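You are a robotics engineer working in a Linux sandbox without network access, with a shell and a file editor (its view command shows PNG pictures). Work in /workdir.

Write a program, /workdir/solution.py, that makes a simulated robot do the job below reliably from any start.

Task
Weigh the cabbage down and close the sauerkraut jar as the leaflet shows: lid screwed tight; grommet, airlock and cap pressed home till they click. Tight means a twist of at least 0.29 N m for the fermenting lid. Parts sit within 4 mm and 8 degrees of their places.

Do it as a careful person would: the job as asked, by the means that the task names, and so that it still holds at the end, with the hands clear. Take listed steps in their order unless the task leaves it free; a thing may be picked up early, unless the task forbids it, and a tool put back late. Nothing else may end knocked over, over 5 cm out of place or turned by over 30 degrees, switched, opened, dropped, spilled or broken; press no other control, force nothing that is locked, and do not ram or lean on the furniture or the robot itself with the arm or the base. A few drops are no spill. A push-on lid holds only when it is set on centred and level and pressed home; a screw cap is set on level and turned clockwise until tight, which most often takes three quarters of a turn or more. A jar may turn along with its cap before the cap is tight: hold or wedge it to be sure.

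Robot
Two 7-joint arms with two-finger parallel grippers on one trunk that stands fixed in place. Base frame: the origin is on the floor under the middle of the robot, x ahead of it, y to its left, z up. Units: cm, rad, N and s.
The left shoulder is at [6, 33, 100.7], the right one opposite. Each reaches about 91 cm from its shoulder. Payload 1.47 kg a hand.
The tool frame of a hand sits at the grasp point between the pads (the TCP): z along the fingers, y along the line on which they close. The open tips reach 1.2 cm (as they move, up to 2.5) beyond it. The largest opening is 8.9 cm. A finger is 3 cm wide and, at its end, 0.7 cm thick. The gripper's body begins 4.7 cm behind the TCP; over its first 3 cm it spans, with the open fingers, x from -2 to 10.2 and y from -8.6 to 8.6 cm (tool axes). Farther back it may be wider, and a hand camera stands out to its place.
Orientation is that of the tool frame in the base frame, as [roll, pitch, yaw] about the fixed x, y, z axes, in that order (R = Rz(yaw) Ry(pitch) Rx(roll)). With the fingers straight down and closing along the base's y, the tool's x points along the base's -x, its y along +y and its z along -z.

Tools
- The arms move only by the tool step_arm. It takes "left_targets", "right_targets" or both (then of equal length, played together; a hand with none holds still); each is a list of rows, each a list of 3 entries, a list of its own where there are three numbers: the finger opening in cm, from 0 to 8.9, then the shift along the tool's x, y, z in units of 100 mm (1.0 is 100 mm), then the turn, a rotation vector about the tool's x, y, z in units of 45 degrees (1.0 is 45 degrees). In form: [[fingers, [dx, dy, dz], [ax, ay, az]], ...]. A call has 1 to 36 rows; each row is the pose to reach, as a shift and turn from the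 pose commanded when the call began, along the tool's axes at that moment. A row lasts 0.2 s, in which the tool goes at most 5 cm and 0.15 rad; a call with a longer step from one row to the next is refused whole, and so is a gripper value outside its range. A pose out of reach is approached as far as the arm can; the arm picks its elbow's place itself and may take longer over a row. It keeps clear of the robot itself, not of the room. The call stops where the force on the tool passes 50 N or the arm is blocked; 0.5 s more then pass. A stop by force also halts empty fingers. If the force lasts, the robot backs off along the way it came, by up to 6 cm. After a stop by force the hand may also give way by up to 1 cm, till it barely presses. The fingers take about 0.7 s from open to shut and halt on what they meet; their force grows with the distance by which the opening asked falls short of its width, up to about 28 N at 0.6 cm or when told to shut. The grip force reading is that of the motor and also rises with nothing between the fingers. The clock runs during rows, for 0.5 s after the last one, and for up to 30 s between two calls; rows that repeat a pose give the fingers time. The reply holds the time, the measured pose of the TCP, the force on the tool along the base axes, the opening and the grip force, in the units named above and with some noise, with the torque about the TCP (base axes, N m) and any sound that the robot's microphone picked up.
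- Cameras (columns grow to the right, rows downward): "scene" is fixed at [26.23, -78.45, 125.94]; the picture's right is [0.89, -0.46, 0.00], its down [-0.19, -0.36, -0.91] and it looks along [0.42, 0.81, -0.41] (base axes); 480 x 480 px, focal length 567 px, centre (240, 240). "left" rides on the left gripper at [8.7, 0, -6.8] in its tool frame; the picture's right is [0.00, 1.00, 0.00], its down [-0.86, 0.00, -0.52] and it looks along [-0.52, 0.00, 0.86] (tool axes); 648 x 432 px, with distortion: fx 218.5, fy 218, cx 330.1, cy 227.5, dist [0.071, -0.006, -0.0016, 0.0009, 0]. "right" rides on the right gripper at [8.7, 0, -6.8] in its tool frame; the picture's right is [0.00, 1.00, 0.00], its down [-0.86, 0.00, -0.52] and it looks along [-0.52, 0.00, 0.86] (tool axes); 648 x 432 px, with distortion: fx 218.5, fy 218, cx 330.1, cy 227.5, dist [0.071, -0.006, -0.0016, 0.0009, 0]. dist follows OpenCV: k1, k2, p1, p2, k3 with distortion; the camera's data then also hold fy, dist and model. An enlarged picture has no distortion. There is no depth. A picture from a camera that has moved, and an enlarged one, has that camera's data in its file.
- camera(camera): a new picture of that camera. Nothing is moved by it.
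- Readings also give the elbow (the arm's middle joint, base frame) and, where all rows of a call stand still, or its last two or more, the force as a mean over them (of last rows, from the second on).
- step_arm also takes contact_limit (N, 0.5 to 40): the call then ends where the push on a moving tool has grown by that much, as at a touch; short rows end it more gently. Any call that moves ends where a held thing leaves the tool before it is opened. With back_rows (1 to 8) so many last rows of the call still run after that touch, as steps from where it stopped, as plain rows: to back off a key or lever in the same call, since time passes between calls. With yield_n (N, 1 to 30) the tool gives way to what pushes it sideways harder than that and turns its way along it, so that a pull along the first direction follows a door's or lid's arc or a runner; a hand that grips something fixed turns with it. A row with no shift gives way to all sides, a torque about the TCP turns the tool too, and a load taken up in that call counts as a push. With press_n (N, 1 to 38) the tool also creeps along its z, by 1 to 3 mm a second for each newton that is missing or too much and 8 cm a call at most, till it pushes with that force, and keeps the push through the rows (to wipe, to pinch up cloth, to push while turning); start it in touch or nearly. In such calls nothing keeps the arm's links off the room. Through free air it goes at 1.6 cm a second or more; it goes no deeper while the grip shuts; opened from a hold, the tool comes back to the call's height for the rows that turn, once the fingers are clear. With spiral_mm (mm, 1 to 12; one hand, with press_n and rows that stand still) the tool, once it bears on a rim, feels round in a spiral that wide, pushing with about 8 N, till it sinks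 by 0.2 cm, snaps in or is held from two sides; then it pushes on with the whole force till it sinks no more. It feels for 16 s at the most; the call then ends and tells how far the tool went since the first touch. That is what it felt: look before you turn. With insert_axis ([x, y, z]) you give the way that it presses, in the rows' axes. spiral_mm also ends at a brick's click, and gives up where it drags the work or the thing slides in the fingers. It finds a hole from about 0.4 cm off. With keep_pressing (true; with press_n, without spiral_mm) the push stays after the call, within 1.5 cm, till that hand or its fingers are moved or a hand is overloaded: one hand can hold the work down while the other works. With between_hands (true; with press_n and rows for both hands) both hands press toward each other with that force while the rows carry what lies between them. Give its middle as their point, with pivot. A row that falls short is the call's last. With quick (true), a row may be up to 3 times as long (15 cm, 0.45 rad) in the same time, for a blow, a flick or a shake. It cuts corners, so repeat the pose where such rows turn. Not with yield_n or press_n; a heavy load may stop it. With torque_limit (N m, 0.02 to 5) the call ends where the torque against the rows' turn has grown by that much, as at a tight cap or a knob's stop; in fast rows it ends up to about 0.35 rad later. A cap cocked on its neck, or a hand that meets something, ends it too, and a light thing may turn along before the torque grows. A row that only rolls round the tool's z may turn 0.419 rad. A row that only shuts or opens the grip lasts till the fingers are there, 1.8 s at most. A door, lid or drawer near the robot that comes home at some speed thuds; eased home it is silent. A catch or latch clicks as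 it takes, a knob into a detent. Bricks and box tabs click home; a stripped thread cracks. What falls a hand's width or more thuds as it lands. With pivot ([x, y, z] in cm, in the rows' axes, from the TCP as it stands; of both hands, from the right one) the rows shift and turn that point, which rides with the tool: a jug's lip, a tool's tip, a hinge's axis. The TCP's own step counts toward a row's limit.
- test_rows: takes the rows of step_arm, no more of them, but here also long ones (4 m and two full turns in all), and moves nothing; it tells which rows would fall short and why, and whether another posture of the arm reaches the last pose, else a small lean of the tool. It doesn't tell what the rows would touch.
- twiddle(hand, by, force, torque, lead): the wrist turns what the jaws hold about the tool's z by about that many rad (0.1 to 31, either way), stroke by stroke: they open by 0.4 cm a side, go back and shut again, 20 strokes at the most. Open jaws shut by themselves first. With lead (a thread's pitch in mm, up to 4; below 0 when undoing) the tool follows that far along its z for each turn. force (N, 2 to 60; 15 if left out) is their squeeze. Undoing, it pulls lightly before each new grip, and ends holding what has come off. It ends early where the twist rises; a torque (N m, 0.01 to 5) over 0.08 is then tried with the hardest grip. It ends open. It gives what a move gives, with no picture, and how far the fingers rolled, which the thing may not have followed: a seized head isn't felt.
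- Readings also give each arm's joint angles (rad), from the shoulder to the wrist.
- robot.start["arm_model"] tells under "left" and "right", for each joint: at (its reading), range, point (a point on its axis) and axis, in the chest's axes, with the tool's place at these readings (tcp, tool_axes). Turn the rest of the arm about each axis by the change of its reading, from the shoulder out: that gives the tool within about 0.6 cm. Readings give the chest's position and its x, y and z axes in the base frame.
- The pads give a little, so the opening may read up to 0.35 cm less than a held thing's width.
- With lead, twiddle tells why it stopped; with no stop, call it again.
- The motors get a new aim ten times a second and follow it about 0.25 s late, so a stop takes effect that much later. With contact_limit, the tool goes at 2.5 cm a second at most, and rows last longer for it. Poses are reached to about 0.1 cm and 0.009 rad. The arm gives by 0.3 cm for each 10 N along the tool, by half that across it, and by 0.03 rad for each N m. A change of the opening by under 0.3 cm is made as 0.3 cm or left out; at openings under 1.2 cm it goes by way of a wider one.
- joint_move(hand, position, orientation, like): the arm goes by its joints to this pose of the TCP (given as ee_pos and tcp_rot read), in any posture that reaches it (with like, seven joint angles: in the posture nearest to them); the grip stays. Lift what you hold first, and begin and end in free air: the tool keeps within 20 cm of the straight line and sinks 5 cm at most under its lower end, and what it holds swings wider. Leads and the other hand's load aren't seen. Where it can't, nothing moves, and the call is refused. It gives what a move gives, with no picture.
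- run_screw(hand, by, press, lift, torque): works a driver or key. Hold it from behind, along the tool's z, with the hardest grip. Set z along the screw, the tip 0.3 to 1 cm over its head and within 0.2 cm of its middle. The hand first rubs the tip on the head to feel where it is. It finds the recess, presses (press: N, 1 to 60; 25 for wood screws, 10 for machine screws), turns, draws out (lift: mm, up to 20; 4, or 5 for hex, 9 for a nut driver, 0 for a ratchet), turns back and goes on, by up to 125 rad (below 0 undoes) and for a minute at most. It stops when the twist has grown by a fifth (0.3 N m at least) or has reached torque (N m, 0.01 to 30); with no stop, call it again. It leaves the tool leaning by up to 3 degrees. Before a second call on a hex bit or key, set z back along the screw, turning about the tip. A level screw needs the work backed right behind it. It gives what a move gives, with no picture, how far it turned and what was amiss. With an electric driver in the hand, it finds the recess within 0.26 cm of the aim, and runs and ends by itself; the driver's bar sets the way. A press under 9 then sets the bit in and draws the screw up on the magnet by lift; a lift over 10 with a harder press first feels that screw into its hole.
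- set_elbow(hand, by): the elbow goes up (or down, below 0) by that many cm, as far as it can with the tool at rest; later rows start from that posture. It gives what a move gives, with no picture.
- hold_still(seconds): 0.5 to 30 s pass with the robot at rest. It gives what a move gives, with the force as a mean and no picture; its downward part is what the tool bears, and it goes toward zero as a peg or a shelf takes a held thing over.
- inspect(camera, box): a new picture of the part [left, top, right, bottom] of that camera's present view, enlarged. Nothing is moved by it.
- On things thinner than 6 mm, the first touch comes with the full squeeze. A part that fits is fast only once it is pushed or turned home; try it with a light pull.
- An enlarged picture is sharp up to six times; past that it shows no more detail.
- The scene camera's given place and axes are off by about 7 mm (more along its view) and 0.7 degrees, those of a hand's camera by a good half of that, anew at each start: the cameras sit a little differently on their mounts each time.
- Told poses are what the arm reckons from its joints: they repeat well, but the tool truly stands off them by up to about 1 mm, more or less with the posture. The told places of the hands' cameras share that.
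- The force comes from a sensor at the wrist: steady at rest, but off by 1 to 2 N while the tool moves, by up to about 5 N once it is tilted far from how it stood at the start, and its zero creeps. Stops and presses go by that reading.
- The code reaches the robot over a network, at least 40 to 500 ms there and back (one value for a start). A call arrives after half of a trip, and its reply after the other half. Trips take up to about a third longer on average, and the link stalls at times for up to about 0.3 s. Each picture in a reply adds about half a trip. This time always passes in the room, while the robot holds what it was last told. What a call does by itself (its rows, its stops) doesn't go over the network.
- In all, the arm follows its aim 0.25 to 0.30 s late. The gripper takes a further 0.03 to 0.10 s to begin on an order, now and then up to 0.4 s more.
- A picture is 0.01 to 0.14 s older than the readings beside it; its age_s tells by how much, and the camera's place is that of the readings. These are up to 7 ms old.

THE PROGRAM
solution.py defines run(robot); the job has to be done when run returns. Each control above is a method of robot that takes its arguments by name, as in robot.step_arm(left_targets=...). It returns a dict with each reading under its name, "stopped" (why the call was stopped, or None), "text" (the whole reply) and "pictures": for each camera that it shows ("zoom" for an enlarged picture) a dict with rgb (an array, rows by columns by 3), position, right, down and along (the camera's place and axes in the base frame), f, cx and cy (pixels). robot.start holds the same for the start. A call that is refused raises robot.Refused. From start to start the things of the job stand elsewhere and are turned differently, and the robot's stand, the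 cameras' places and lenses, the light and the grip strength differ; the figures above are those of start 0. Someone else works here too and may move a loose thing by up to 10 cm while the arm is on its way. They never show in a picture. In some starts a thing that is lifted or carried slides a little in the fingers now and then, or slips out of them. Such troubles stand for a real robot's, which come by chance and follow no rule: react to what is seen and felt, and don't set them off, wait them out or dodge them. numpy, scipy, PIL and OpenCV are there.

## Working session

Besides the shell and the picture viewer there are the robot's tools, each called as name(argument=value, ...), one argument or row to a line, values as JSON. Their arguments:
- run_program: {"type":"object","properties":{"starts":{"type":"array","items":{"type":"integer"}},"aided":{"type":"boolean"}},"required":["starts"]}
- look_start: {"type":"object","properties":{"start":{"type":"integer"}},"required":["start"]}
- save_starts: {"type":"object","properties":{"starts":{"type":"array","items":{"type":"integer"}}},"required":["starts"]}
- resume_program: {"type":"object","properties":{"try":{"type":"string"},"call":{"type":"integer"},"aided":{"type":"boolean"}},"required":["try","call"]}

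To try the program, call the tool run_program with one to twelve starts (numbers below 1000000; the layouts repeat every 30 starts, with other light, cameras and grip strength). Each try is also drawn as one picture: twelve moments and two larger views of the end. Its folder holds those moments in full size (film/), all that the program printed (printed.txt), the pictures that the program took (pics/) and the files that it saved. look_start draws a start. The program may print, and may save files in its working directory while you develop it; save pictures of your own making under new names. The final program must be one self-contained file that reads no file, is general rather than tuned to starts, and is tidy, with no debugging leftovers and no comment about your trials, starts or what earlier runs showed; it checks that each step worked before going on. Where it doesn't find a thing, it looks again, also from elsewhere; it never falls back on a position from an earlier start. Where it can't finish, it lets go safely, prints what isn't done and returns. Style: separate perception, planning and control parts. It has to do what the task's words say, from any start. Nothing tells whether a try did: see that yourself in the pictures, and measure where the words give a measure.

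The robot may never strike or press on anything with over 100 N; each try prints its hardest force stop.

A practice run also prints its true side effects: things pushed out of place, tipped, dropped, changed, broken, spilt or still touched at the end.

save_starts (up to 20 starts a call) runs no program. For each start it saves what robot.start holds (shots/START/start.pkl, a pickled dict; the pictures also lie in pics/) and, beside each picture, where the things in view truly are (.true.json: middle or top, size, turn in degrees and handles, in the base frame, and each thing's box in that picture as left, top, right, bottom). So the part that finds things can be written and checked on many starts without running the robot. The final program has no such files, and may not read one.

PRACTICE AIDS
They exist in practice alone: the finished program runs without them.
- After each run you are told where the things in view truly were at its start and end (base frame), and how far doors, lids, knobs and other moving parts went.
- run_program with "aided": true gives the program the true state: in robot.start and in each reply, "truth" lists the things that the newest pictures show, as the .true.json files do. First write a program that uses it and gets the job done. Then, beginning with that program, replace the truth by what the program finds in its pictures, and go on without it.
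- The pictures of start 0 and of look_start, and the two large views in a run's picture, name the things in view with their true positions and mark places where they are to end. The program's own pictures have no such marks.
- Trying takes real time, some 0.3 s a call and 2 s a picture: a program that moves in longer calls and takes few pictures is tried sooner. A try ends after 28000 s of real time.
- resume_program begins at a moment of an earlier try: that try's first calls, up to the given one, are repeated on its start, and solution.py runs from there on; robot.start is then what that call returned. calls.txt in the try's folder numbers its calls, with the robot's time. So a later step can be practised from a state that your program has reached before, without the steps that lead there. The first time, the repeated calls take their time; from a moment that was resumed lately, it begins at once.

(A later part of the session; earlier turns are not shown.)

```bash
cd /workdir; ls; wc -l src/*.py; cat tmp/mk.sh
```

```text
__pycache__
pics
runs
shots
solution.py
src
start0
tmp
   95 src/a_base.py
  299 src/b_parts.py
  357 src/c_percep.py
  283 src/d_plan.py
  222 src/e_control.py
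  673 src/f_job.py
 1929 total
#!/bin/bash
cd /workdir; cat src/[a-f]_*.py > solution.py
[ -n "$1" ] && cat tmp/$1.py >> solution.py
python3 -m py_compile solution.py && wc -l solution.py
```

```bash
cd /workdir; cat src/a_base.py src/b_parts.py
```

```text
"""Weigh the cabbage down and close the sauerkraut jar with its fermenting lid and airlock.

The parts go on in the leaflet's order: press disc, two half weights, sealing ring, lid,
grommet, airlock cup, float bell, dust cap. Only their shapes and colours are known beforehand;
all places come from the hand cameras and from touch. Units: cm, rad, N, N m.
"""
from dataclasses import dataclass, field, replace
from functools import lru_cache
from itertools import product

import cv2
import numpy as np
from scipy.ndimage import gaussian_filter1d
from scipy.optimize import least_squares
from scipy.spatial.transform import Rotation


class Setback(Exception):
    """A step went wrong in a way that a new try may mend."""


class Stuck(Exception):
    """The job cannot be finished."""


# ======================================================================================
# Geometry
# ======================================================================================

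UP = np.array([0.0, 0.0, 1.0])
DEG = np.pi / 180


def turn(vector):
    return Rotation.from_rotvec(vector).as_matrix()


def turn_of(matrix):
    return Rotation.from_matrix(matrix).as_rotvec()


def direction(angle):
    return np.array([np.cos(angle), np.sin(angle), 0.0])


def bearing(vector):
    return np.arctan2(vector[1], vector[0])


def wrap(angle):
    return (angle + np.pi) % (2 * np.pi) - np.pi


def apart(a, b):
    """Level distance between places."""
    return np.linalg.norm((np.asarray(a) - b)[..., :2], axis=-1)


@dataclass
class Pose:
    place: np.ndarray
    axes: np.ndarray = field(default_factory=lambda: np.eye(3))

    def __matmul__(self, other):
        return Pose(self.carry(other.place), self.axes @ other.axes)

    def carry(self, points):
        return np.asarray(points) @ self.axes.T + self.place

    def inverse(self):
        return Pose(-self.place @ self.axes, self.axes.T)

    def shifted(self, step):
        return Pose(self.place + step, self.axes)

    def turned(self, vector, about):
        matrix = turn(vector)
        return Pose(about + matrix @ (self.place - about), matrix @ self.axes)

    @property
    def yaw(self):
        return bearing(self.axes[:, 0])

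    @property
    def up(self):
        return self.axes[:, 2]

    @property
    def tilt(self):
        return np.arccos(np.clip(self.axes[2, 2], -1, 1))


def upright(place, yaw=0.0):
    return Pose(np.array(place, float), turn(UP * yaw))


# ======================================================================================
# The things of the job. A thing's frame has its origin in the middle of its foot.
# ======================================================================================

# A tint weighs the logarithms of red, green and blue; a clear edge is a step of about 1 in it.
RED = np.array([2.0, -2.0, 0.0])
GREEN = np.array([-2.0, 4.0, -2.0])
BLUE = np.array([-2.0, 0.0, 2.0])
ORANGE = np.array([1.2, 0.4, -1.6])
TAN = np.array([4.0, 0.0, -3.0])
PURPLE = np.array([1.2, -2.4, 1.2])
BRIGHT = np.array([0.8, 1.7, 0.0])
DARK = np.array([-1.0, -1.0, 0.0])


@dataclass
class Wall:
    """An upright wall: its ground plan with outward normals, its heights, and the tint behind it."""
    points: np.ndarray
    normals: np.ndarray
    low: float
    high: float
    tint: np.ndarray

    def outline(self, places, axes, eye, count=None):
        """Where it meets what lies behind it (its foot if facing the eye, else its top): points, normals, tangents."""
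        skip = max(1, len(self.points) // count) if count else 1
        normals = self.normals[::skip] @ axes.T
        points = places[:, None] + self.points[::skip] @ axes.T
        facing = np.sum((eye - points) * normals, -1) > 0
        return points + np.where(facing, self.low, self.high)[..., None] * axes[:, 2], normals, np.cross(axes[:, 2], normals)


@dataclass
class Solid:
    """A shape of convex pieces, which has an outline however it lies."""
    pieces: list
    tint: np.ndarray

    @property
    def points(self):
        return np.concatenate(self.pieces)

    def outline(self, places, axes, eye, count=None):
        sight = places.mean(0) - eye
        across = np.linalg.svd(sight[None])[2][1:]

        def flat(points):
            return np.float32((points + sight) @ across.T / ((points + sight) @ sight)[:, None] * (sight @ sight))

        pieces = [piece @ axes.T for piece in self.pieces]
        loops = [piece[cv2.convexHull(flat(piece), returnPoints=False)[:, 0]] for piece in pieces]
        lengths = [np.cumsum(np.linalg.norm(flat(loop) - np.roll(flat(loop), 1, 0), axis=1)) for loop in loops]
        spacing, parts = max(length[-1] for length in lengths) / (count or 72), []
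        for loop, length in zip(loops, lengths):
            before, points, after = (
                np.stack([np.interp(np.arange(0, length[-1], spacing) + step, length, values, period=length[-1])
                          for values in loop.T], 1) for step in (-0.05, 0, 0.05))
            normals = np.cross(after - before, points + sight)
            normals *= (np.sign(np.sum(normals * (points - loop.mean(0)), 1)) / np.linalg.norm(normals, axis=1))[:, None]
            others = [flat(other) for other in loops if other is not loop]
            bare = [all(cv2.pointPolygonTest(other, point, True) < -0.05 for other in others) for point in flat(points).tolist()]
            parts.append(np.stack([points, normals, after - before])[:, bare])
        points, normals, tangents = np.concatenate(parts, 1)
        return places[:, None] + points, normals, tangents


def arc(radius, count, start=0.0, end=2 * np.pi, centre=0.0):
    angles = start + (end - start) * (np.arange(count) + 0.5) / count
    normals = np.stack([np.cos(angles), np.sin(angles), 0 * angles], 1)
    return radius * normals + [centre, 0.0, 0.0], normals


def round_wall(radius, low, high, tint, count=72):
    return Wall(*arc(radius, count), low, high, tint)


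def oval_wall(half_length, half_width, low, high, tint, count=48):
    points, normals = arc(1.0, count)
    normals = normals / [half_length, half_width, 1]
    return Wall(points * [half_length, half_width, 0], normals / np.linalg.norm(normals, axis=1)[:, None], low, high, tint)


def bore_wall(radius, low, high, tint, count=32):
    points, normals = arc(radius, count)
    return Wall(points, -normals, low, high, tint)


def flat_wall(half_length, distance, angle, low, high, tint, count=24):
    along = np.linspace(-half_length, half_length, count)[:, None] * direction(angle + np.pi / 2)
    return Wall(along + distance * direction(angle), np.tile(direction(angle), (count, 1)), low, high, tint)


LEAN = 31 * DEG       # at this lean of the fingers the hand camera looks straight down


@dataclass
class Grip:
    width: float          # between the fingers once they hold
    opening: float        # on the way there
    order: float          # the opening to ask for
    height: float         # of the fingers' lowest corner over the foot
    aside: float = 0.0    # of the grip from the axis
    leans: tuple = (LEAN, 42 * DEG)


@dataclass(eq=False)
class Thing:
    name: str
    radius: float
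    height: float
    walls: list           # the outline that is looked for
    colour: tuple         # against the board's, as logarithms: green, red over green, blue over green
    spots: np.ndarray     # points that show this colour
    lumps: list           # the room it takes, as tubes: x, y, inner radius, outer radius, top
    grip: Grip = None
    round: bool = True

    @property
    def extent(self):
        """How far it reaches from its middle."""
        return np.hypot(self.radius, self.height / 2)

    def middle(self, pose):
        return pose.carry(UP * self.height / 2)


def spots_round(radius, height):
    return arc(radius, 6)[0] + UP * height


JAR_LUMPS = [(0, 0, 3.83, 4.6, 12.6), (0, 0, 4.6, 5.7, 11.0), (0, 0, 4.6, 6.5, 2.6)]
CABBAGE = Thing(
    "cabbage", 6.0, 8.6, [round_wall(4.4, 1.5, 8.6, PURPLE)],
    (-0.4, 0.45, 0.3), spots_round(2.5, 7.5), JAR_LUMPS)
JAR = Thing(
    "jar", 3.9, 12.6, [round_wall(3.83, 12.6, 12.6, PURPLE, 96)],
    CABBAGE.colour, CABBAGE.spots, JAR_LUMPS)
DISC = Thing(
    "press disc", 3.7, 3.5, [round_wall(3.7, 0.0, 0.25, BRIGHT, 96)],
    (0.55, 0.03, -0.03), spots_round(2.2, 0.25), [(0, 0, 0, 3.7, 0.25), (0, 0, 0, 0.53, 3.5)],
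    Grip(1.05, 3.5, 0.3, 2.2))
WEIGHT = Thing(
    "half weight", 3.7, 3.0,
    [Wall(*arc(3.5, 48, -1.33, 1.33, -1.8), 0.0, 1.4, TAN), flat_wall(3.2, 1.2, np.pi, 0.0, 1.4, TAN, 36)],
    (0.35, 0.19, -0.26), np.array([(x, y * side, 1.5) for x, y in ((-0.7, 2.7), (-0.6, 1.6), (0.7, 1.4)) for side in (1, -1)]),
    [(0.2, 0, 0, 1.6, 1.5), (-0.2, 2.1, 0, 1.5, 1.5), (-0.2, -2.1, 0, 1.5, 1.5), (0, 0, 0, 0.68, 3.0)],
    Grip(1.35, 3.5, 0.6, 2.2, leans=(38 * DEG, 45 * DEG)), round=False)
RING = Thing(
    "sealing ring", 4.25, 0.9, [round_wall(4.25, 0.65, 0.9, RED), bore_wall(3.4, 0.0, 0.9, RED, 48)],
    (-0.05, 0.65, -0.2), spots_round(3.85, 0.9), [(0, 0, 3.4, 4.25, 0.9)],
    Grip(0.85, 2.5, 0.2, 0.22, 3.8))
LID = Thing(
    "lid", 4.7, 3.2, [round_wall(4.7, 0.0, 1.7, GREEN), bore_wall(0.75, 3.2, 3.2, BRIGHT)],
    (0.1, -0.4, -0.31), spots_round(3.3, 1.7), [(0, 0, 0, 4.7, 1.7), (0, 0, 0, 2.1, 3.2)],
    Grip(4.05, 5.6, 3.3, 1.95))
GROMMET = Thing(
    "grommet", 1.15, 1.9, [round_wall(1.15, 0.8, 1.9, DARK, 48)],
    (-0.6, 0.05, -0.04), spots_round(0.75, 1.9), [(0, 0, 0, 1.15, 1.9)],
    Grip(1.9, 3.4, 1.4, 1.05))
CUP = Thing(
    "airlock cup", 1.7, 7.3, [round_wall(1.72, 2.0, 7.3, ORANGE)],
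    (-0.15, 0.47, -0.8), spots_round(0.8, 4.5), [(0, 0, 0, 1.72, 7.3)],
    Grip(3.4, 5.2, 2.7, 5.0))
BELL = Thing(
    "float bell", 1.2, 3.0, [round_wall(1.18, 2.95, 2.95, BRIGHT, 48)],
    (0.55, 0.03, -0.03), spots_round(0.6, 3.0), [(0, 0, 0, 1.2, 3.0)],
    Grip(2.4, 4.2, 1.7, 2.1))
CAP = Thing(
    "dust cap", 2.05, 1.2, [round_wall(2.05, 0.0, 1.1, BLUE)],
    (-0.03, -0.42, 0.47), spots_round(1.2, 1.2), [(0, 0, 0, 2.05, 1.2)],
    Grip(4.1, 5.8, 3.4, 0.25))

# In the fingers the grommet is squashed, and the bell's top lies in the hand's shadow.
IN_HAND = {GROMMET: replace(GROMMET, walls=[oval_wall(1.12, 0.88, 0.8, 1.9, DARK)]),
           BELL: replace(BELL, walls=[Wall(*arc(1.2, 24, -1.0, 1.0), 0.0, 3.0, BRIGHT)])}
CLICKING = (GROMMET, CUP, CAP)
# Shells that are open below but have the same outline either way up: their height, and radii on the plain closed face.
SHELLS = {BELL: (3.0, (0.4, 0.6, 0.8, 0.95)), CAP: (1.2, (0.6, 1.2, 1.5, 1.75)), LID: (1.7, (3.6, 3.85, 4.1, 4.35))}


def prism(plan, low, high):
    return np.concatenate([plan + UP * low, plan + UP * high])


def drum(radius, low, high):
    return prism(arc(radius, 36)[0], low, high)


@dataclass
class Tumbled:
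    """What is needed to stand a thing up again after a fall."""
    shape: Thing          # the thing with an outline for any attitude
    rests: tuple          # the tilts about its y axis at which it stays lying
    steady: float         # from this tilt it still drops back on its foot
    handles: list         # where the fingers can take it: the middle of the grip, and its width
    surface: np.ndarray   # points on its walls and upper faces

    def lying(self, tilt, yaw):
        """Its pose with the middle over the origin and the lowest point at height 0."""
        axes = turn(UP * yaw) @ turn([0, tilt, 0])
        return Pose(-axes[:, 2] * [1, 1, 0] * self.shape.height / 2 - UP * (self.surface @ axes[2]).min(), axes)


def tumbled(thing, pieces, rests, steady, *handles):
    spots = thing.spots + 0.5 * UP * (pieces[0][:, 2].mean() - thing.spots[0, 2])
    shape = replace(thing, walls=[Solid(pieces, thing.walls[0].tint)], spots=spots, round=False)
    surface = []
    for low, high in (np.split(piece, 2) for piece in pieces):
        surface += [np.linspace(low, high, 5)] + ([] if thing is RING else [np.linspace(high, high[::-1], 9)])
    return thing, Tumbled(shape, tuple(np.array(rests) * DEG), steady * DEG, [(np.array(h[:3]), h[3]) for h in handles],
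                          np.concatenate(surface).reshape(-1, 3))


TUMBLED = dict([
    tumbled(DISC, [drum(3.7, 0, 0.25), drum(0.53, 0.25, 3.5)], [0, 136], 45, (0, 0, 2.3, 1.05), (0, 0, 0.12, 7.4)),
    tumbled(WEIGHT, [prism(arc(3.5, 36, -1.42, 1.42, -1.8)[0], 0, 1.42), drum(0.6, 1.42, 3.0)], [0, 90, 126, -90], 30,
            (0, 0, 2.3, 1.35), (-1.1, 0, 0.75, 6.9)),
    tumbled(RING, [drum(4.25, 0.65, 0.9), drum(3.8, 0, 0.65)], [0, 180], 55, (0, 3.6, 0.35, 0.55)),
    tumbled(LID, [drum(4.7, 0, 1.7), drum(2.1, 1.7, 3.2)], [0, 180], 50, (0, 4.5, 0.4, 0.5)),
    tumbled(GROMMET, [drum(1.15, 0.88, 1.9), drum(0.62, 0, 0.88)], [0, 90, 180], 0, (0, 0, 1.4, 1.9)),
    tumbled(CUP, [drum(1.68, 2.05, 7.3), drum(0.38, 0, 2.05)], [0, 90, 180], 0, (0, 0, 5.0, 3.4), (0, 0, 6.3, 3.4)),
    tumbled(BELL, [drum(1.2, 0, 3.0)], [0, 90, 180], 0, (0, 0, 1.5, 2.4)),
    tumbled(CAP, [drum(2.05, 0, 1.2)], [0, 90, 180], 35, (0, 0, 0.6, 4.1))])

LABEL_DISTANCE, LABEL_HALF_WIDTH, LABEL_HEIGHTS = 4.6, 2.2, (3.3, 4.3, 5.3)
IN_RACK = {GROMMET: 1.5, CUP: 0.3}    # height of the foot over the board while it stands in the rack
RACK_RADIUS, RACK_HEIGHT = 3.0, 2.3
RACK_HOLE = Thing("rack", 0.5, 0.0, [bore_wall(0.48, 0.0, 0.0, BRIGHT)], WEIGHT.colour, spots_round(1.0, 0.0), [])

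# What each part is lined up with, and the height of its foot over the jar's once it is set on.
SEATS = {DISC: (JAR, 8.6), WEIGHT: (JAR, 8.85), RING: (JAR, 11.9), LID: (RING, 11.9), GROMMET: (LID, 13.75),
         CUP: (GROMMET, 13.55), BELL: (CUP, 16.65), CAP: (CUP, 19.95)}
LID_TRAVEL = 0.5      # from set on to tight
PEG_FROM_AXIS = 1.88
THREAD_PITCH = 0.37


@dataclass(eq=False)
class Item:
    """One part of the job and where it was last seen."""
    thing: Thing
    pose: Pose = None
    fallen: bool = False  # it may lie in any way
    fitted: bool = False


# ======================================================================================
# The hand's shape, in the tool frame
# ======================================================================================

WIDE_OPEN = 8.9


def tool_axes(heading, lean=LEAN):
    """Fingers down and leaning out along the heading, the camera on the outer side."""
    return turn(UP * heading) @ turn([0, -lean, 0]) @ np.diag([1.0, -1.0, -1.0])


def heading_of(pose):
    return bearing(np.cross(UP, pose.axes[:, 1]))


def tip_length(opening):
    return np.sqrt(4.95 ** 2 - (opening / 2 - 1) ** 2) - 2.35


def finger_boxes(opening):
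    """Pad, backing bar, joint and link of both fingers, as two opposite corners each."""
    one = np.array([[(-1.5, 0.0, -4.2), (1.5, 0.68, 0.0)], [(-0.75, 0.68, -4.5), (0.75, 1.3, -0.8)],
                    [(-1.4, 0.55, -5.1), (1.4, 1.7, -3.9)], [(-0.7, 1.5, -7.5), (0.7, 2.5, -4.5)],
                    [(-0.7, 2.5, -7.5), (0.7, 3.5, -5.4)], [(-0.7, 3.5, -7.5), (0.7, 5.0, -6.2)]])
    one += [0, opening / 2, tip_length(opening)]
    return np.concatenate([one, one * [1, -1, 1]])


BODY_BOXES = np.array([[(-2.3, -5.2, -10), (2.3, 5.2, -4.7)], [(-3.8, -5.2, -24), (3.8, 5.2, -10)],
                       [(-5.8, -1.7, -12.4), (-3.3, 1.7, -8.4)], [(2, -2, -9.7), (11.1, 2, -6.5)],
                       [(-11, -7, -29), (5, 7, -21)]])


def box_edges(boxes, spacing):
    points = []
    for corners in boxes:
        for axis in range(3):
            spans = [corners[:, k] for k in range(3)]
            spans[axis] = np.linspace(*spans[axis], int(np.ptp(spans[axis]) / spacing) + 2)
            points.append(np.stack(np.meshgrid(*spans), -1).reshape(-1, 3))
    return np.unique(np.concatenate(points), axis=0)


@lru_cache(maxsize=None)
def hand_points(opening):
    fingers = finger_boxes(opening)
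    tips = [0, 1, 6, 7]
    return np.concatenate([box_edges(fingers[tips], 0.5), box_edges(np.delete(fingers, tips, 0), 1.5),
                           box_edges(BODY_BOXES, 2.5)])
```

```bash
cd /workdir; cat src/c_percep.py
```

```text
# ======================================================================================
# Perception
# ======================================================================================

def ball_round(thing, pose):
    """Middle and radius of a ball that holds the thing with room to spare."""
    return thing.middle(pose), thing.extent + 0.9


def camera_pose(picture):
    return Pose(np.array(picture["position"], float),
                np.array([picture["right"], picture["down"], picture["along"]], float).T)


class View:
    """A picture with its camera's pose and lens."""

    def __init__(self, picture, camera, hides=None):
        self.camera = camera
        self.hides = hides or (lambda points: np.zeros(points.shape[:-1], bool))
        self.focal = np.array([picture["f"], picture.get("fy", picture["f"])])
        self.centre = np.array([picture["cx"], picture["cy"]])
        self.distortion = picture.get("dist")
        self.rgb = np.asarray(picture["rgb"], np.float32) + 12
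        self.logs = np.log(cv2.GaussianBlur(self.rgb, (0, 0), 0.8))
        self.neutral = None
        self.tint_maps = {}

    def project(self, points):
        local = (np.asarray(points) - self.camera.place) @ self.camera.axes
        flat = np.clip(local[..., :2] / np.maximum(local[..., 2:], 0.1), -2, 2)
        if self.distortion is not None:
            k1, k2, p1, p2, k3 = self.distortion
            x, y = flat[..., 0], flat[..., 1]
            r2 = x * x + y * y
            gain = 1 + r2 * (k1 + r2 * (k2 + r2 * k3))
            flat = np.stack([x * gain + 2 * p1 * x * y + p2 * (r2 + 2 * x * x),
                             y * gain + p1 * (r2 + 2 * y * y) + 2 * p2 * x * y], -1)
        return flat * self.focal + self.centre

    def shows(self, pixels):
        return np.all((pixels > 2) & (pixels < np.array(self.rgb.shape[1::-1]) - 3), axis=-1)

    @staticmethod
    def sample(image, pixels):
        """The image at pixels of shape (rows, columns, 2)."""
        maps = np.asarray(pixels - 0.5, np.float32)
        return np.concatenate([cv2.remap(image, maps[k:k + 30000], None, cv2.INTER_LINEAR,
                                         borderMode=cv2.BORDER_REPLICATE) for k in range(0, len(maps), 30000)])

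    def tint_map(self, tint):
        if tuple(tint) not in self.tint_maps:
            self.tint_maps[tuple(tint)] = self.logs @ tint.astype(np.float32)
        return self.tint_maps[tuple(tint)]

    def sees(self, points):
        return self.shows(self.project(points)) & ~self.hides(points)

    def balance(self, points):
        """Take the commonest colour at these points as the board's."""
        points = points[self.sees(points)]
        if len(points) > 20:
            logs = self.sample(self.logs, self.project(points[::len(points) // 400 + 1])[:, None])[:, 0]
            colours = np.hstack([0.25 * logs[:, 1:2], logs[:, ::2] - logs[:, 1:2]])
            alike = np.linalg.norm(colours - colours[:, None], axis=-1) < 0.06
            self.neutral = np.median(logs[alike[np.argmax(alike.sum(1))]], axis=0)

    def likeness(self, colour, points):
        """How well the picture has that colour (up to 1) at points of shape (rows, columns, 3)."""
        if self.neutral is None:
            return np.ones(points.shape[:-1])
        red, green, blue = np.moveaxis(self.sample(self.logs, self.project(points)) - self.neutral, -1, 0)
        spread = 0.11 + 0.35 * np.hypot(*colour[1:])
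        hue = (red - green - colour[1]) ** 2 + (blue - green - colour[2]) ** 2
        return np.exp(-0.5 * (hue / spread ** 2 + ((green - colour[0]) / 0.45) ** 2))


def outline_scores(view, thing, places, axes, gap):
    """For each place, how much of the thing's outline shows the right step in tint (up to 1)."""
    total, count = 0.0, 0
    for wall in thing.walls:
        points, normals, _ = wall.outline(places, axes, view.camera.place, 24)
        tints = view.tint_map(wall.tint)
        inner, outer = view.project(points - gap * normals), view.project(points + gap * normals)
        steps = np.clip(view.sample(tints, inner) - view.sample(tints, outer), -0.5, 1) * view.shows(outer)
        total = total + steps.mean(1) * len(wall.points)
        count += len(wall.points)
    return total / count


def grid(centre, half_sizes, steps):
    spans = [c + np.arange(-int(h / s), int(h / s) + 1) * s
             for c, h, s in zip(centre, half_sizes, np.broadcast_to(steps, 3))]
    return np.stack(np.meshgrid(*spans, indexing="ij"), -1).reshape(-1, 3)


def search(view, thing, places, attitudes, gap, keep=1, spacing=None):
    """The best matches among the places and attitudes, well apart, as (score, pose)."""
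    found = []
    for axes in attitudes:
        alike = view.likeness(thing.colour, places[:, None] + thing.spots @ axes.T).mean(1)
        likely = places[alike > 0.45]
        if len(likely):
            scores = outline_scores(view, thing, likely, axes, gap) * np.minimum(1, alike[alike > 0.45] / 0.8)
            found += [(scores[k], Pose(likely[k], axes)) for k in np.argsort(-scores)[:40 * keep]]
    best = []
    for score, pose in sorted(found, key=lambda match: -match[0]):
        if len(best) < keep and all(apart(pose.place, other.place) > (spacing or thing.radius) for _, other in best):
            best.append((score, pose))
    return best


def find_edges(view, wall, pose, reach):
    """Edges near a wall's outline: (outline points, their pull per cm moved, offsets in cm, found)."""
    (points,), normals, tangents = wall.outline(pose.place[None], pose.axes, view.camera.place)
    pixels = view.project(points)
    slopes = np.stack([view.project(points + 0.01 * axis) - pixels for axis in np.eye(3)], -1) / 0.01
    tangents = np.einsum("nij,nj->ni", slopes, tangents)
    across = np.stack([tangents[:, 1], -tangents[:, 0]], 1) / np.linalg.norm(tangents, axis=1, keepdims=True)
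    across *= np.sign(np.einsum("ni,nij,nj->n", across, slopes, normals))[:, None]
    pulls = np.einsum("ni,nij->nj", across, slopes)
    scale = np.linalg.norm(pulls, axis=1)
    usable = view.shows(pixels) & ~view.hides(points)

    span = max(2.0, reach * np.median(scale))
    offsets = np.arange(-int(span) - 6, int(span) + 7.0)
    profiles = view.sample(view.rgb, pixels[:, None] + offsets[:, None] * across[:, None])
    steps = -4 * gaussian_filter1d(profiles, 1.3, axis=1, order=1) / gaussian_filter1d(profiles, 5, axis=1)
    steps = steps @ wall.tint
    peaks = (steps >= np.roll(steps, 1, 1)) & (steps > np.roll(steps, -1, 1)) & (np.abs(offsets) <= span)
    at = np.argmax(np.where(peaks, steps, 0) * np.exp(-0.5 * (offsets / span) ** 2), 1).clip(1, len(offsets) - 2)
    before, peak, after = (steps[np.arange(len(at)), at + k] for k in (-1, 0, 1))
    fine = offsets[at] + 0.5 * (before - after) / np.minimum(before - 2 * peak + after, -1e-6)
    found = (peak > 0.2) & (np.abs(fine) <= span + 1)
    return points[usable], (pulls / scale[:, None])[usable], (fine / scale)[usable], found[usable]


def slack(z, tilt=0.0, spin=0.5, side=2.0, heading=0.0):
    """How far a fit may move from its guess: in height, tilting along the heading, in yaw, across the heading."""
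    frame = np.kron(np.eye(2), turn(UP * heading))
    return frame @ np.diag((np.array([2.0, side, z, 0.0, tilt, spin]) + 1e-5) ** -2.0) @ frame.T


def refine(view, thing, guess, prior, reach=0.4, others=()):
    """Fit the thing's outline to the edges in one view or more. Gives the pose and the share of outline seen."""
    pixel = np.linalg.norm(guess.place - view.camera.place) / view.focal[0]
    noise = max(0.015, 0.7 * pixel)
    prior = prior + np.diag([0, 0, 0, 0, 0, 1e10 * thing.round])
    middle = np.array([0, 0, thing.height / 2])
    change, pose, support = np.zeros(6), guess, 0.0
    for window in np.maximum(reach * np.array([1, 1, 0.5, 0.5, 0.25, 0.25]), 4 * noise):
        points, pulls, offsets, found = (np.concatenate(column) for column in zip(
            *(find_edges(each, wall, pose, window) for each in (view, *others) for wall in thing.walls)))
        if found.sum() < 10:
            return guess, 0.0
        jacobian = np.hstack([pulls, np.cross(points - pose.carry(middle), pulls)])[found]
        step = np.zeros(6)
        for tolerance in np.geomspace(window, max(2 * noise, window / 5), 6):
            weights = 1 / (1 + ((offsets[found] - jacobian @ step) / tolerance) ** 2) ** 2 / (4 * noise) ** 2
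            step = np.linalg.solve(jacobian.T * weights @ jacobian + prior,
                                   jacobian.T @ (weights * offsets[found]) - prior @ change)
        change += step
        pose = guess.turned(change[3:], guess.carry(middle)).shifted(change[:3])
        support = np.sum(np.abs(offsets[found] - jacobian @ step) < 2.5 * noise) / len(found)
    return pose, support


def locate(view, thing, guess, doubt, loose_z=0.15, spin=0.5):
    """The thing's pose within `doubt` cm of the guess, and the share of its outline seen."""
    step = max(0.1, doubt / 10)
    yaws = [0.0] if thing.round or not spin else np.arange(-20, 21, 4) * DEG
    matches = search(view, thing, grid(guess.place, (doubt, doubt, 0), step),
                     [turn(UP * yaw) @ guess.axes for yaw in yaws], 1.5 * step, keep=3, spacing=2.2 * step)
    fits = [refine(view, thing, start, slack(loose_z, spin=spin), 2.5 * step) for _, start in matches]
    return max(fits + [(guess, 0.0)], key=lambda fit: fit[1])


def locate_held(view, thing, guess, heading):
    """The same for a thing between the fingers, which can slide along their faces but not across."""
    shape = IN_HAND.get(thing, thing)
    kept = refine(view, shape, guess, slack(0.05, 0.0, 0.0, 0.05, heading), 0.2)
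    slid = [refine(view, shape, guess.shifted(-UP * drop), slack(0.2, 0.03, 0.1, 0.05, heading), 0.5) for drop in (0, 0.4)]
    return max([kept] + slid, key=lambda fit: fit[1] + 0.15 * (fit is kept))


def discover(view, thing, places, taken=()):
    """The thing's pose if it stands upright at one of the places and not on a taken one."""
    yaws = [0.0] if thing.round else np.arange(0, 360, 15) * DEG
    places = places[view.shows(view.project(places))]
    if not len(places):
        return None
    best, best_score = None, 0.5
    for score, guess in search(view, thing, places, [turn(UP * yaw) for yaw in yaws], 0.45, keep=4):
        pose, support = refine(view, thing, guess, slack(0.3), reach=0.6)
        if score * support > best_score and all(apart(pose.place, other) > 1.5 for other in taken):
            best, best_score = pose, score * support
    return best


def lying_matches(view, thing, places, gap):
    """For each way that the thing can lie, its best match over the places, as (score, pose)."""
    tumble, best = TUMBLED[thing], []
    for tilt in tumble.rests:
        yaws = [0.0] if thing.round and abs(np.sin(tilt)) < 0.1 else np.arange(0, 360, 15) * DEG
        lies = [tumble.lying(tilt, yaw) for yaw in yaws]
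        matches = [match for lie in lies for match in search(view, tumble.shape, places + lie.place, [lie.axes], gap)]
        best += sorted(matches, key=lambda match: -match[0])[:1]
    return best


def discover_lying(view, thing, places, taken):
    """Roughly the thing's pose if it lies, in whatever way, at one of the places and not on a taken one."""
    core, surround = (view.likeness(thing.colour, places[:, None] + arc(radius, 12)[0] + UP * 0.8).mean(1)
                      for radius in (3.8 if thing is RING else 0.4, thing.extent + 0.9))
    contrast, best, best_score = (core - surround) * view.sees(places), None, 0.4
    for _ in range(6):
        if contrast.max() < 0.3:
            break
        peak = places[np.argmax(contrast)]
        contrast[np.linalg.norm(places - peak, axis=1) < 4] = 0
        for score, pose in lying_matches(view, thing, grid(peak, (2.5, 2.5, 0), 0.35), 0.35):
            if score > best_score and all(apart(thing.middle(pose), other) > 2.0 for other in taken):
                best, best_score = pose, score
    return best


def openness(views, thing, pose):
    """Over 0 if the shading in the ends shows the thing's top to be open and its foot to be closed."""
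    evidence, (top, radii) = 0.0, SHELLS[thing]
    for view, (height, side) in product(views, ((0.0, -1), (top, 1))):
        end = pose.carry(np.concatenate([arc(radius, 24)[0] for radius in radii]) + UP * height)
        sight = view.camera.place - end.mean(0)
        facing = side * sight @ pose.up / np.linalg.norm(sight)
        if 0.3 < facing < 0.95 and view.sees(end).mean() > 0.8:
            shades = view.sample(view.logs, view.project(end[view.sees(end)][None]))[0].mean(1)
            evidence += side * np.clip(np.ptp(np.quantile(shades, [0.08, 0.92])) - 0.25, -0.25, 0.25)
    return evidence


def lowest_point(thing, pose):
    return pose.carry(TUMBLED[thing].surface)[:, 2].min()


def study(views, thing, near):
    """The pose of a thing that lies in any way near a place, and its score, from one view from above and others."""
    shape, fits = TUMBLED[thing].shape, []
    loose = np.diag(np.array([2.0, 2.0, 1.0, 0.3, 0.3, 0.5]) ** -2.0)
    for _, guess in lying_matches(views[0], thing, grid(near, (2.5, 2.5, 0), 0.25), 0.3):
        sight = views[0].camera.place - guess.place
        places = guess.place + np.arange(-1.2, 2.5, 0.3)[:, None] * sight / sight[2]
        scores = sum(outline_scores(view, shape, places, guess.axes, 0.3) for view in views)
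        pose, support = refine(views[0], shape, Pose(places[np.argmax(scores)], guess.axes), loose, 0.6, views[1:])
        pose, support = refine(views[0], shape, pose, loose, 0.3, views[1:])
        fits.append((support - 0.15 * min(abs(lowest_point(thing, pose) - near[2]), 1.2), pose))
    score, pose = max(fits, key=lambda fit: fit[0])
    if thing in SHELLS and openness(views, thing, pose) > 0:
        pose = pose @ Pose(UP * SHELLS[thing][0], turn([0, np.pi, 0]))
    return pose, score


def label_bearing(view, jar):
    """The way that the jar's label faces, if the view shows it."""
    angles = np.arange(0, 360) * DEG
    across = LABEL_HALF_WIDTH + np.array([-1.6, -0.6, -0.2, 0.2, 0.6])
    local = np.array([(LABEL_DISTANCE, side * y, z) for y in across for side in (1, -1) for z in LABEL_HEIGHTS])
    points = np.stack([upright(jar, angle).carry(local) for angle in angles])
    pale = -view.sample(view.tint_map(PURPLE - BRIGHT / 2), view.project(points)).reshape(len(angles), len(across), -1)
    scores = np.clip(pale[:, :3].mean(1) - pale[:, 3:].mean(1), -1, 2).mean(1)
    sight = view.camera.place - points.mean(1)
    facing = np.einsum("ni,ni->n", np.stack([direction(a) for a in angles]), sight) > 0.25 * np.linalg.norm(sight, axis=1)
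    scores *= facing & view.sees(points).all(1)
    return angles[np.argmax(scores)] if scores.max() > 0.45 else None


def area_within(points):
    """Points, 1 cm apart, that fill the level outline round the given ones."""
    outline = cv2.convexHull(points[:, :2].astype(np.float32))
    filling = grid((points.min(0) + points.max(0)) / 2, np.ptp(points, axis=0) * [0.5, 0.5, 0], 1.0)
    return filling[[cv2.pointPolygonTest(outline, (float(x), float(y)), False) >= 0 for x, y, _ in filling]]


def board_area(view, near):
    """Points, 1 cm apart, of the board on which the thing at `near` stands."""
    view.balance(np.concatenate([arc(radius, 60)[0] + near for radius in (5.2, 5.8, 6.5)]))
    points = grid(near, (60, 60, 0), 1.0).reshape(121, 121, 3)
    board = points[apart(points, near) < 5]
    for _ in range(2):
        plain = (view.likeness((0, 0, 0), points) > 0.55) & view.sees(points)
        _, patches = cv2.connectedComponents(cv2.morphologyEx(plain.astype(np.uint8), cv2.MORPH_OPEN, np.ones((3, 3))))
        touching = patches[(apart(points, near) < 9) & (patches > 0)]
        if len(touching):
            board = area_within(np.concatenate([board, points[patches == np.bincount(touching).argmax()]]))
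            view.balance(board)
    return board


def solve_mount(sightings, height, doubt):
    """The camera's true pose in its told frame, from (told camera pose, seen place) of one fixed point.

    That point's height is known within `doubt`. Also gives its place and the worst miss."""
    local = [camera.inverse().carry(place) for camera, place in sightings]

    def misses(guess):
        mount = Pose(guess[:3], turn(guess[3:6]))
        places = [(camera @ mount).carry(point) - guess[6:] for (camera, _), point in zip(sightings, local)]
        return np.concatenate([np.ravel(places) / 0.05, guess[:3] / 0.6, guess[3:6] / 0.008,
                               (guess[8:] - height) / doubt])

    best = least_squares(misses, np.concatenate([np.zeros(6), sightings[0][1]])).x
    return Pose(best[:3], turn(best[3:6])), best[6:], 0.05 * np.abs(misses(best)[:-7]).max()


class Eye:
    """The camera on one hand."""

    def __init__(self, link, arm):
        self.link, self.arm = link, arm
        self.lens = link.start["pictures"][arm.side]
        self.told = arm.pose.inverse() @ camera_pose(self.lens)
        self.error = Pose(np.zeros(3))

    def tool_for(self, target, distance, heading, lean=LEAN):
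        """The tool's pose that has the camera look straight at the target."""
        axes = tool_axes(heading, lean)
        mount = self.told @ self.error
        return Pose(target - axes @ mount.carry([0, 0, distance]), axes)

    def wide(self):
        return self._view(self.link.call("camera", camera=self.arm.side)["pictures"][self.arm.side])

    def close_up(self, *balls):
        """An enlarged view that holds the balls, each given as (middle, radius)."""
        whole = View(self.lens, self.arm.pose @ self.told @ self.error)
        corners = np.concatenate([middle + radius * np.concatenate([whole.camera.axes.T[:2], -whole.camera.axes.T[:2]])
                                  for middle, radius in balls])
        pixels = whole.project(corners)
        size = np.array(whole.rgb.shape[1::-1], float)
        half = size / 2 * np.clip(np.max(np.ptp(pixels, axis=0) / size), 1 / 6, 1)
        middle = np.clip((pixels.min(0) + pixels.max(0)) / 2, half, size - half)
        box = [int(round(v)) for v in (*(middle - half), *(middle + half))]
        return self._view(self.link.call("inspect", camera=self.arm.side, box=box)["pictures"]["zoom"])

    def _view(self, picture):
        camera = Pose(self.arm.pose.carry(self.told.place), camera_pose(picture).axes) @ self.error
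        to_tool = self.arm.pose.inverse()
        boxes = np.sort(finger_boxes(self.arm.width), axis=1) + [[-0.08], [0.08]]
        origin = to_tool.carry(camera.place)

        def hides(points):
            rays = (to_tool.carry(points) - origin)[..., None, None, :] + 1e-9
            crossings = np.sort((boxes - origin) / rays, axis=-2)
            enter, leave = crossings[..., 0, :].max(-1), crossings[..., 1, :].min(-1)
            return np.any((enter < leave) & (enter < 1) & (leave > 0), axis=-1)

        return View(picture, camera, hides)
```

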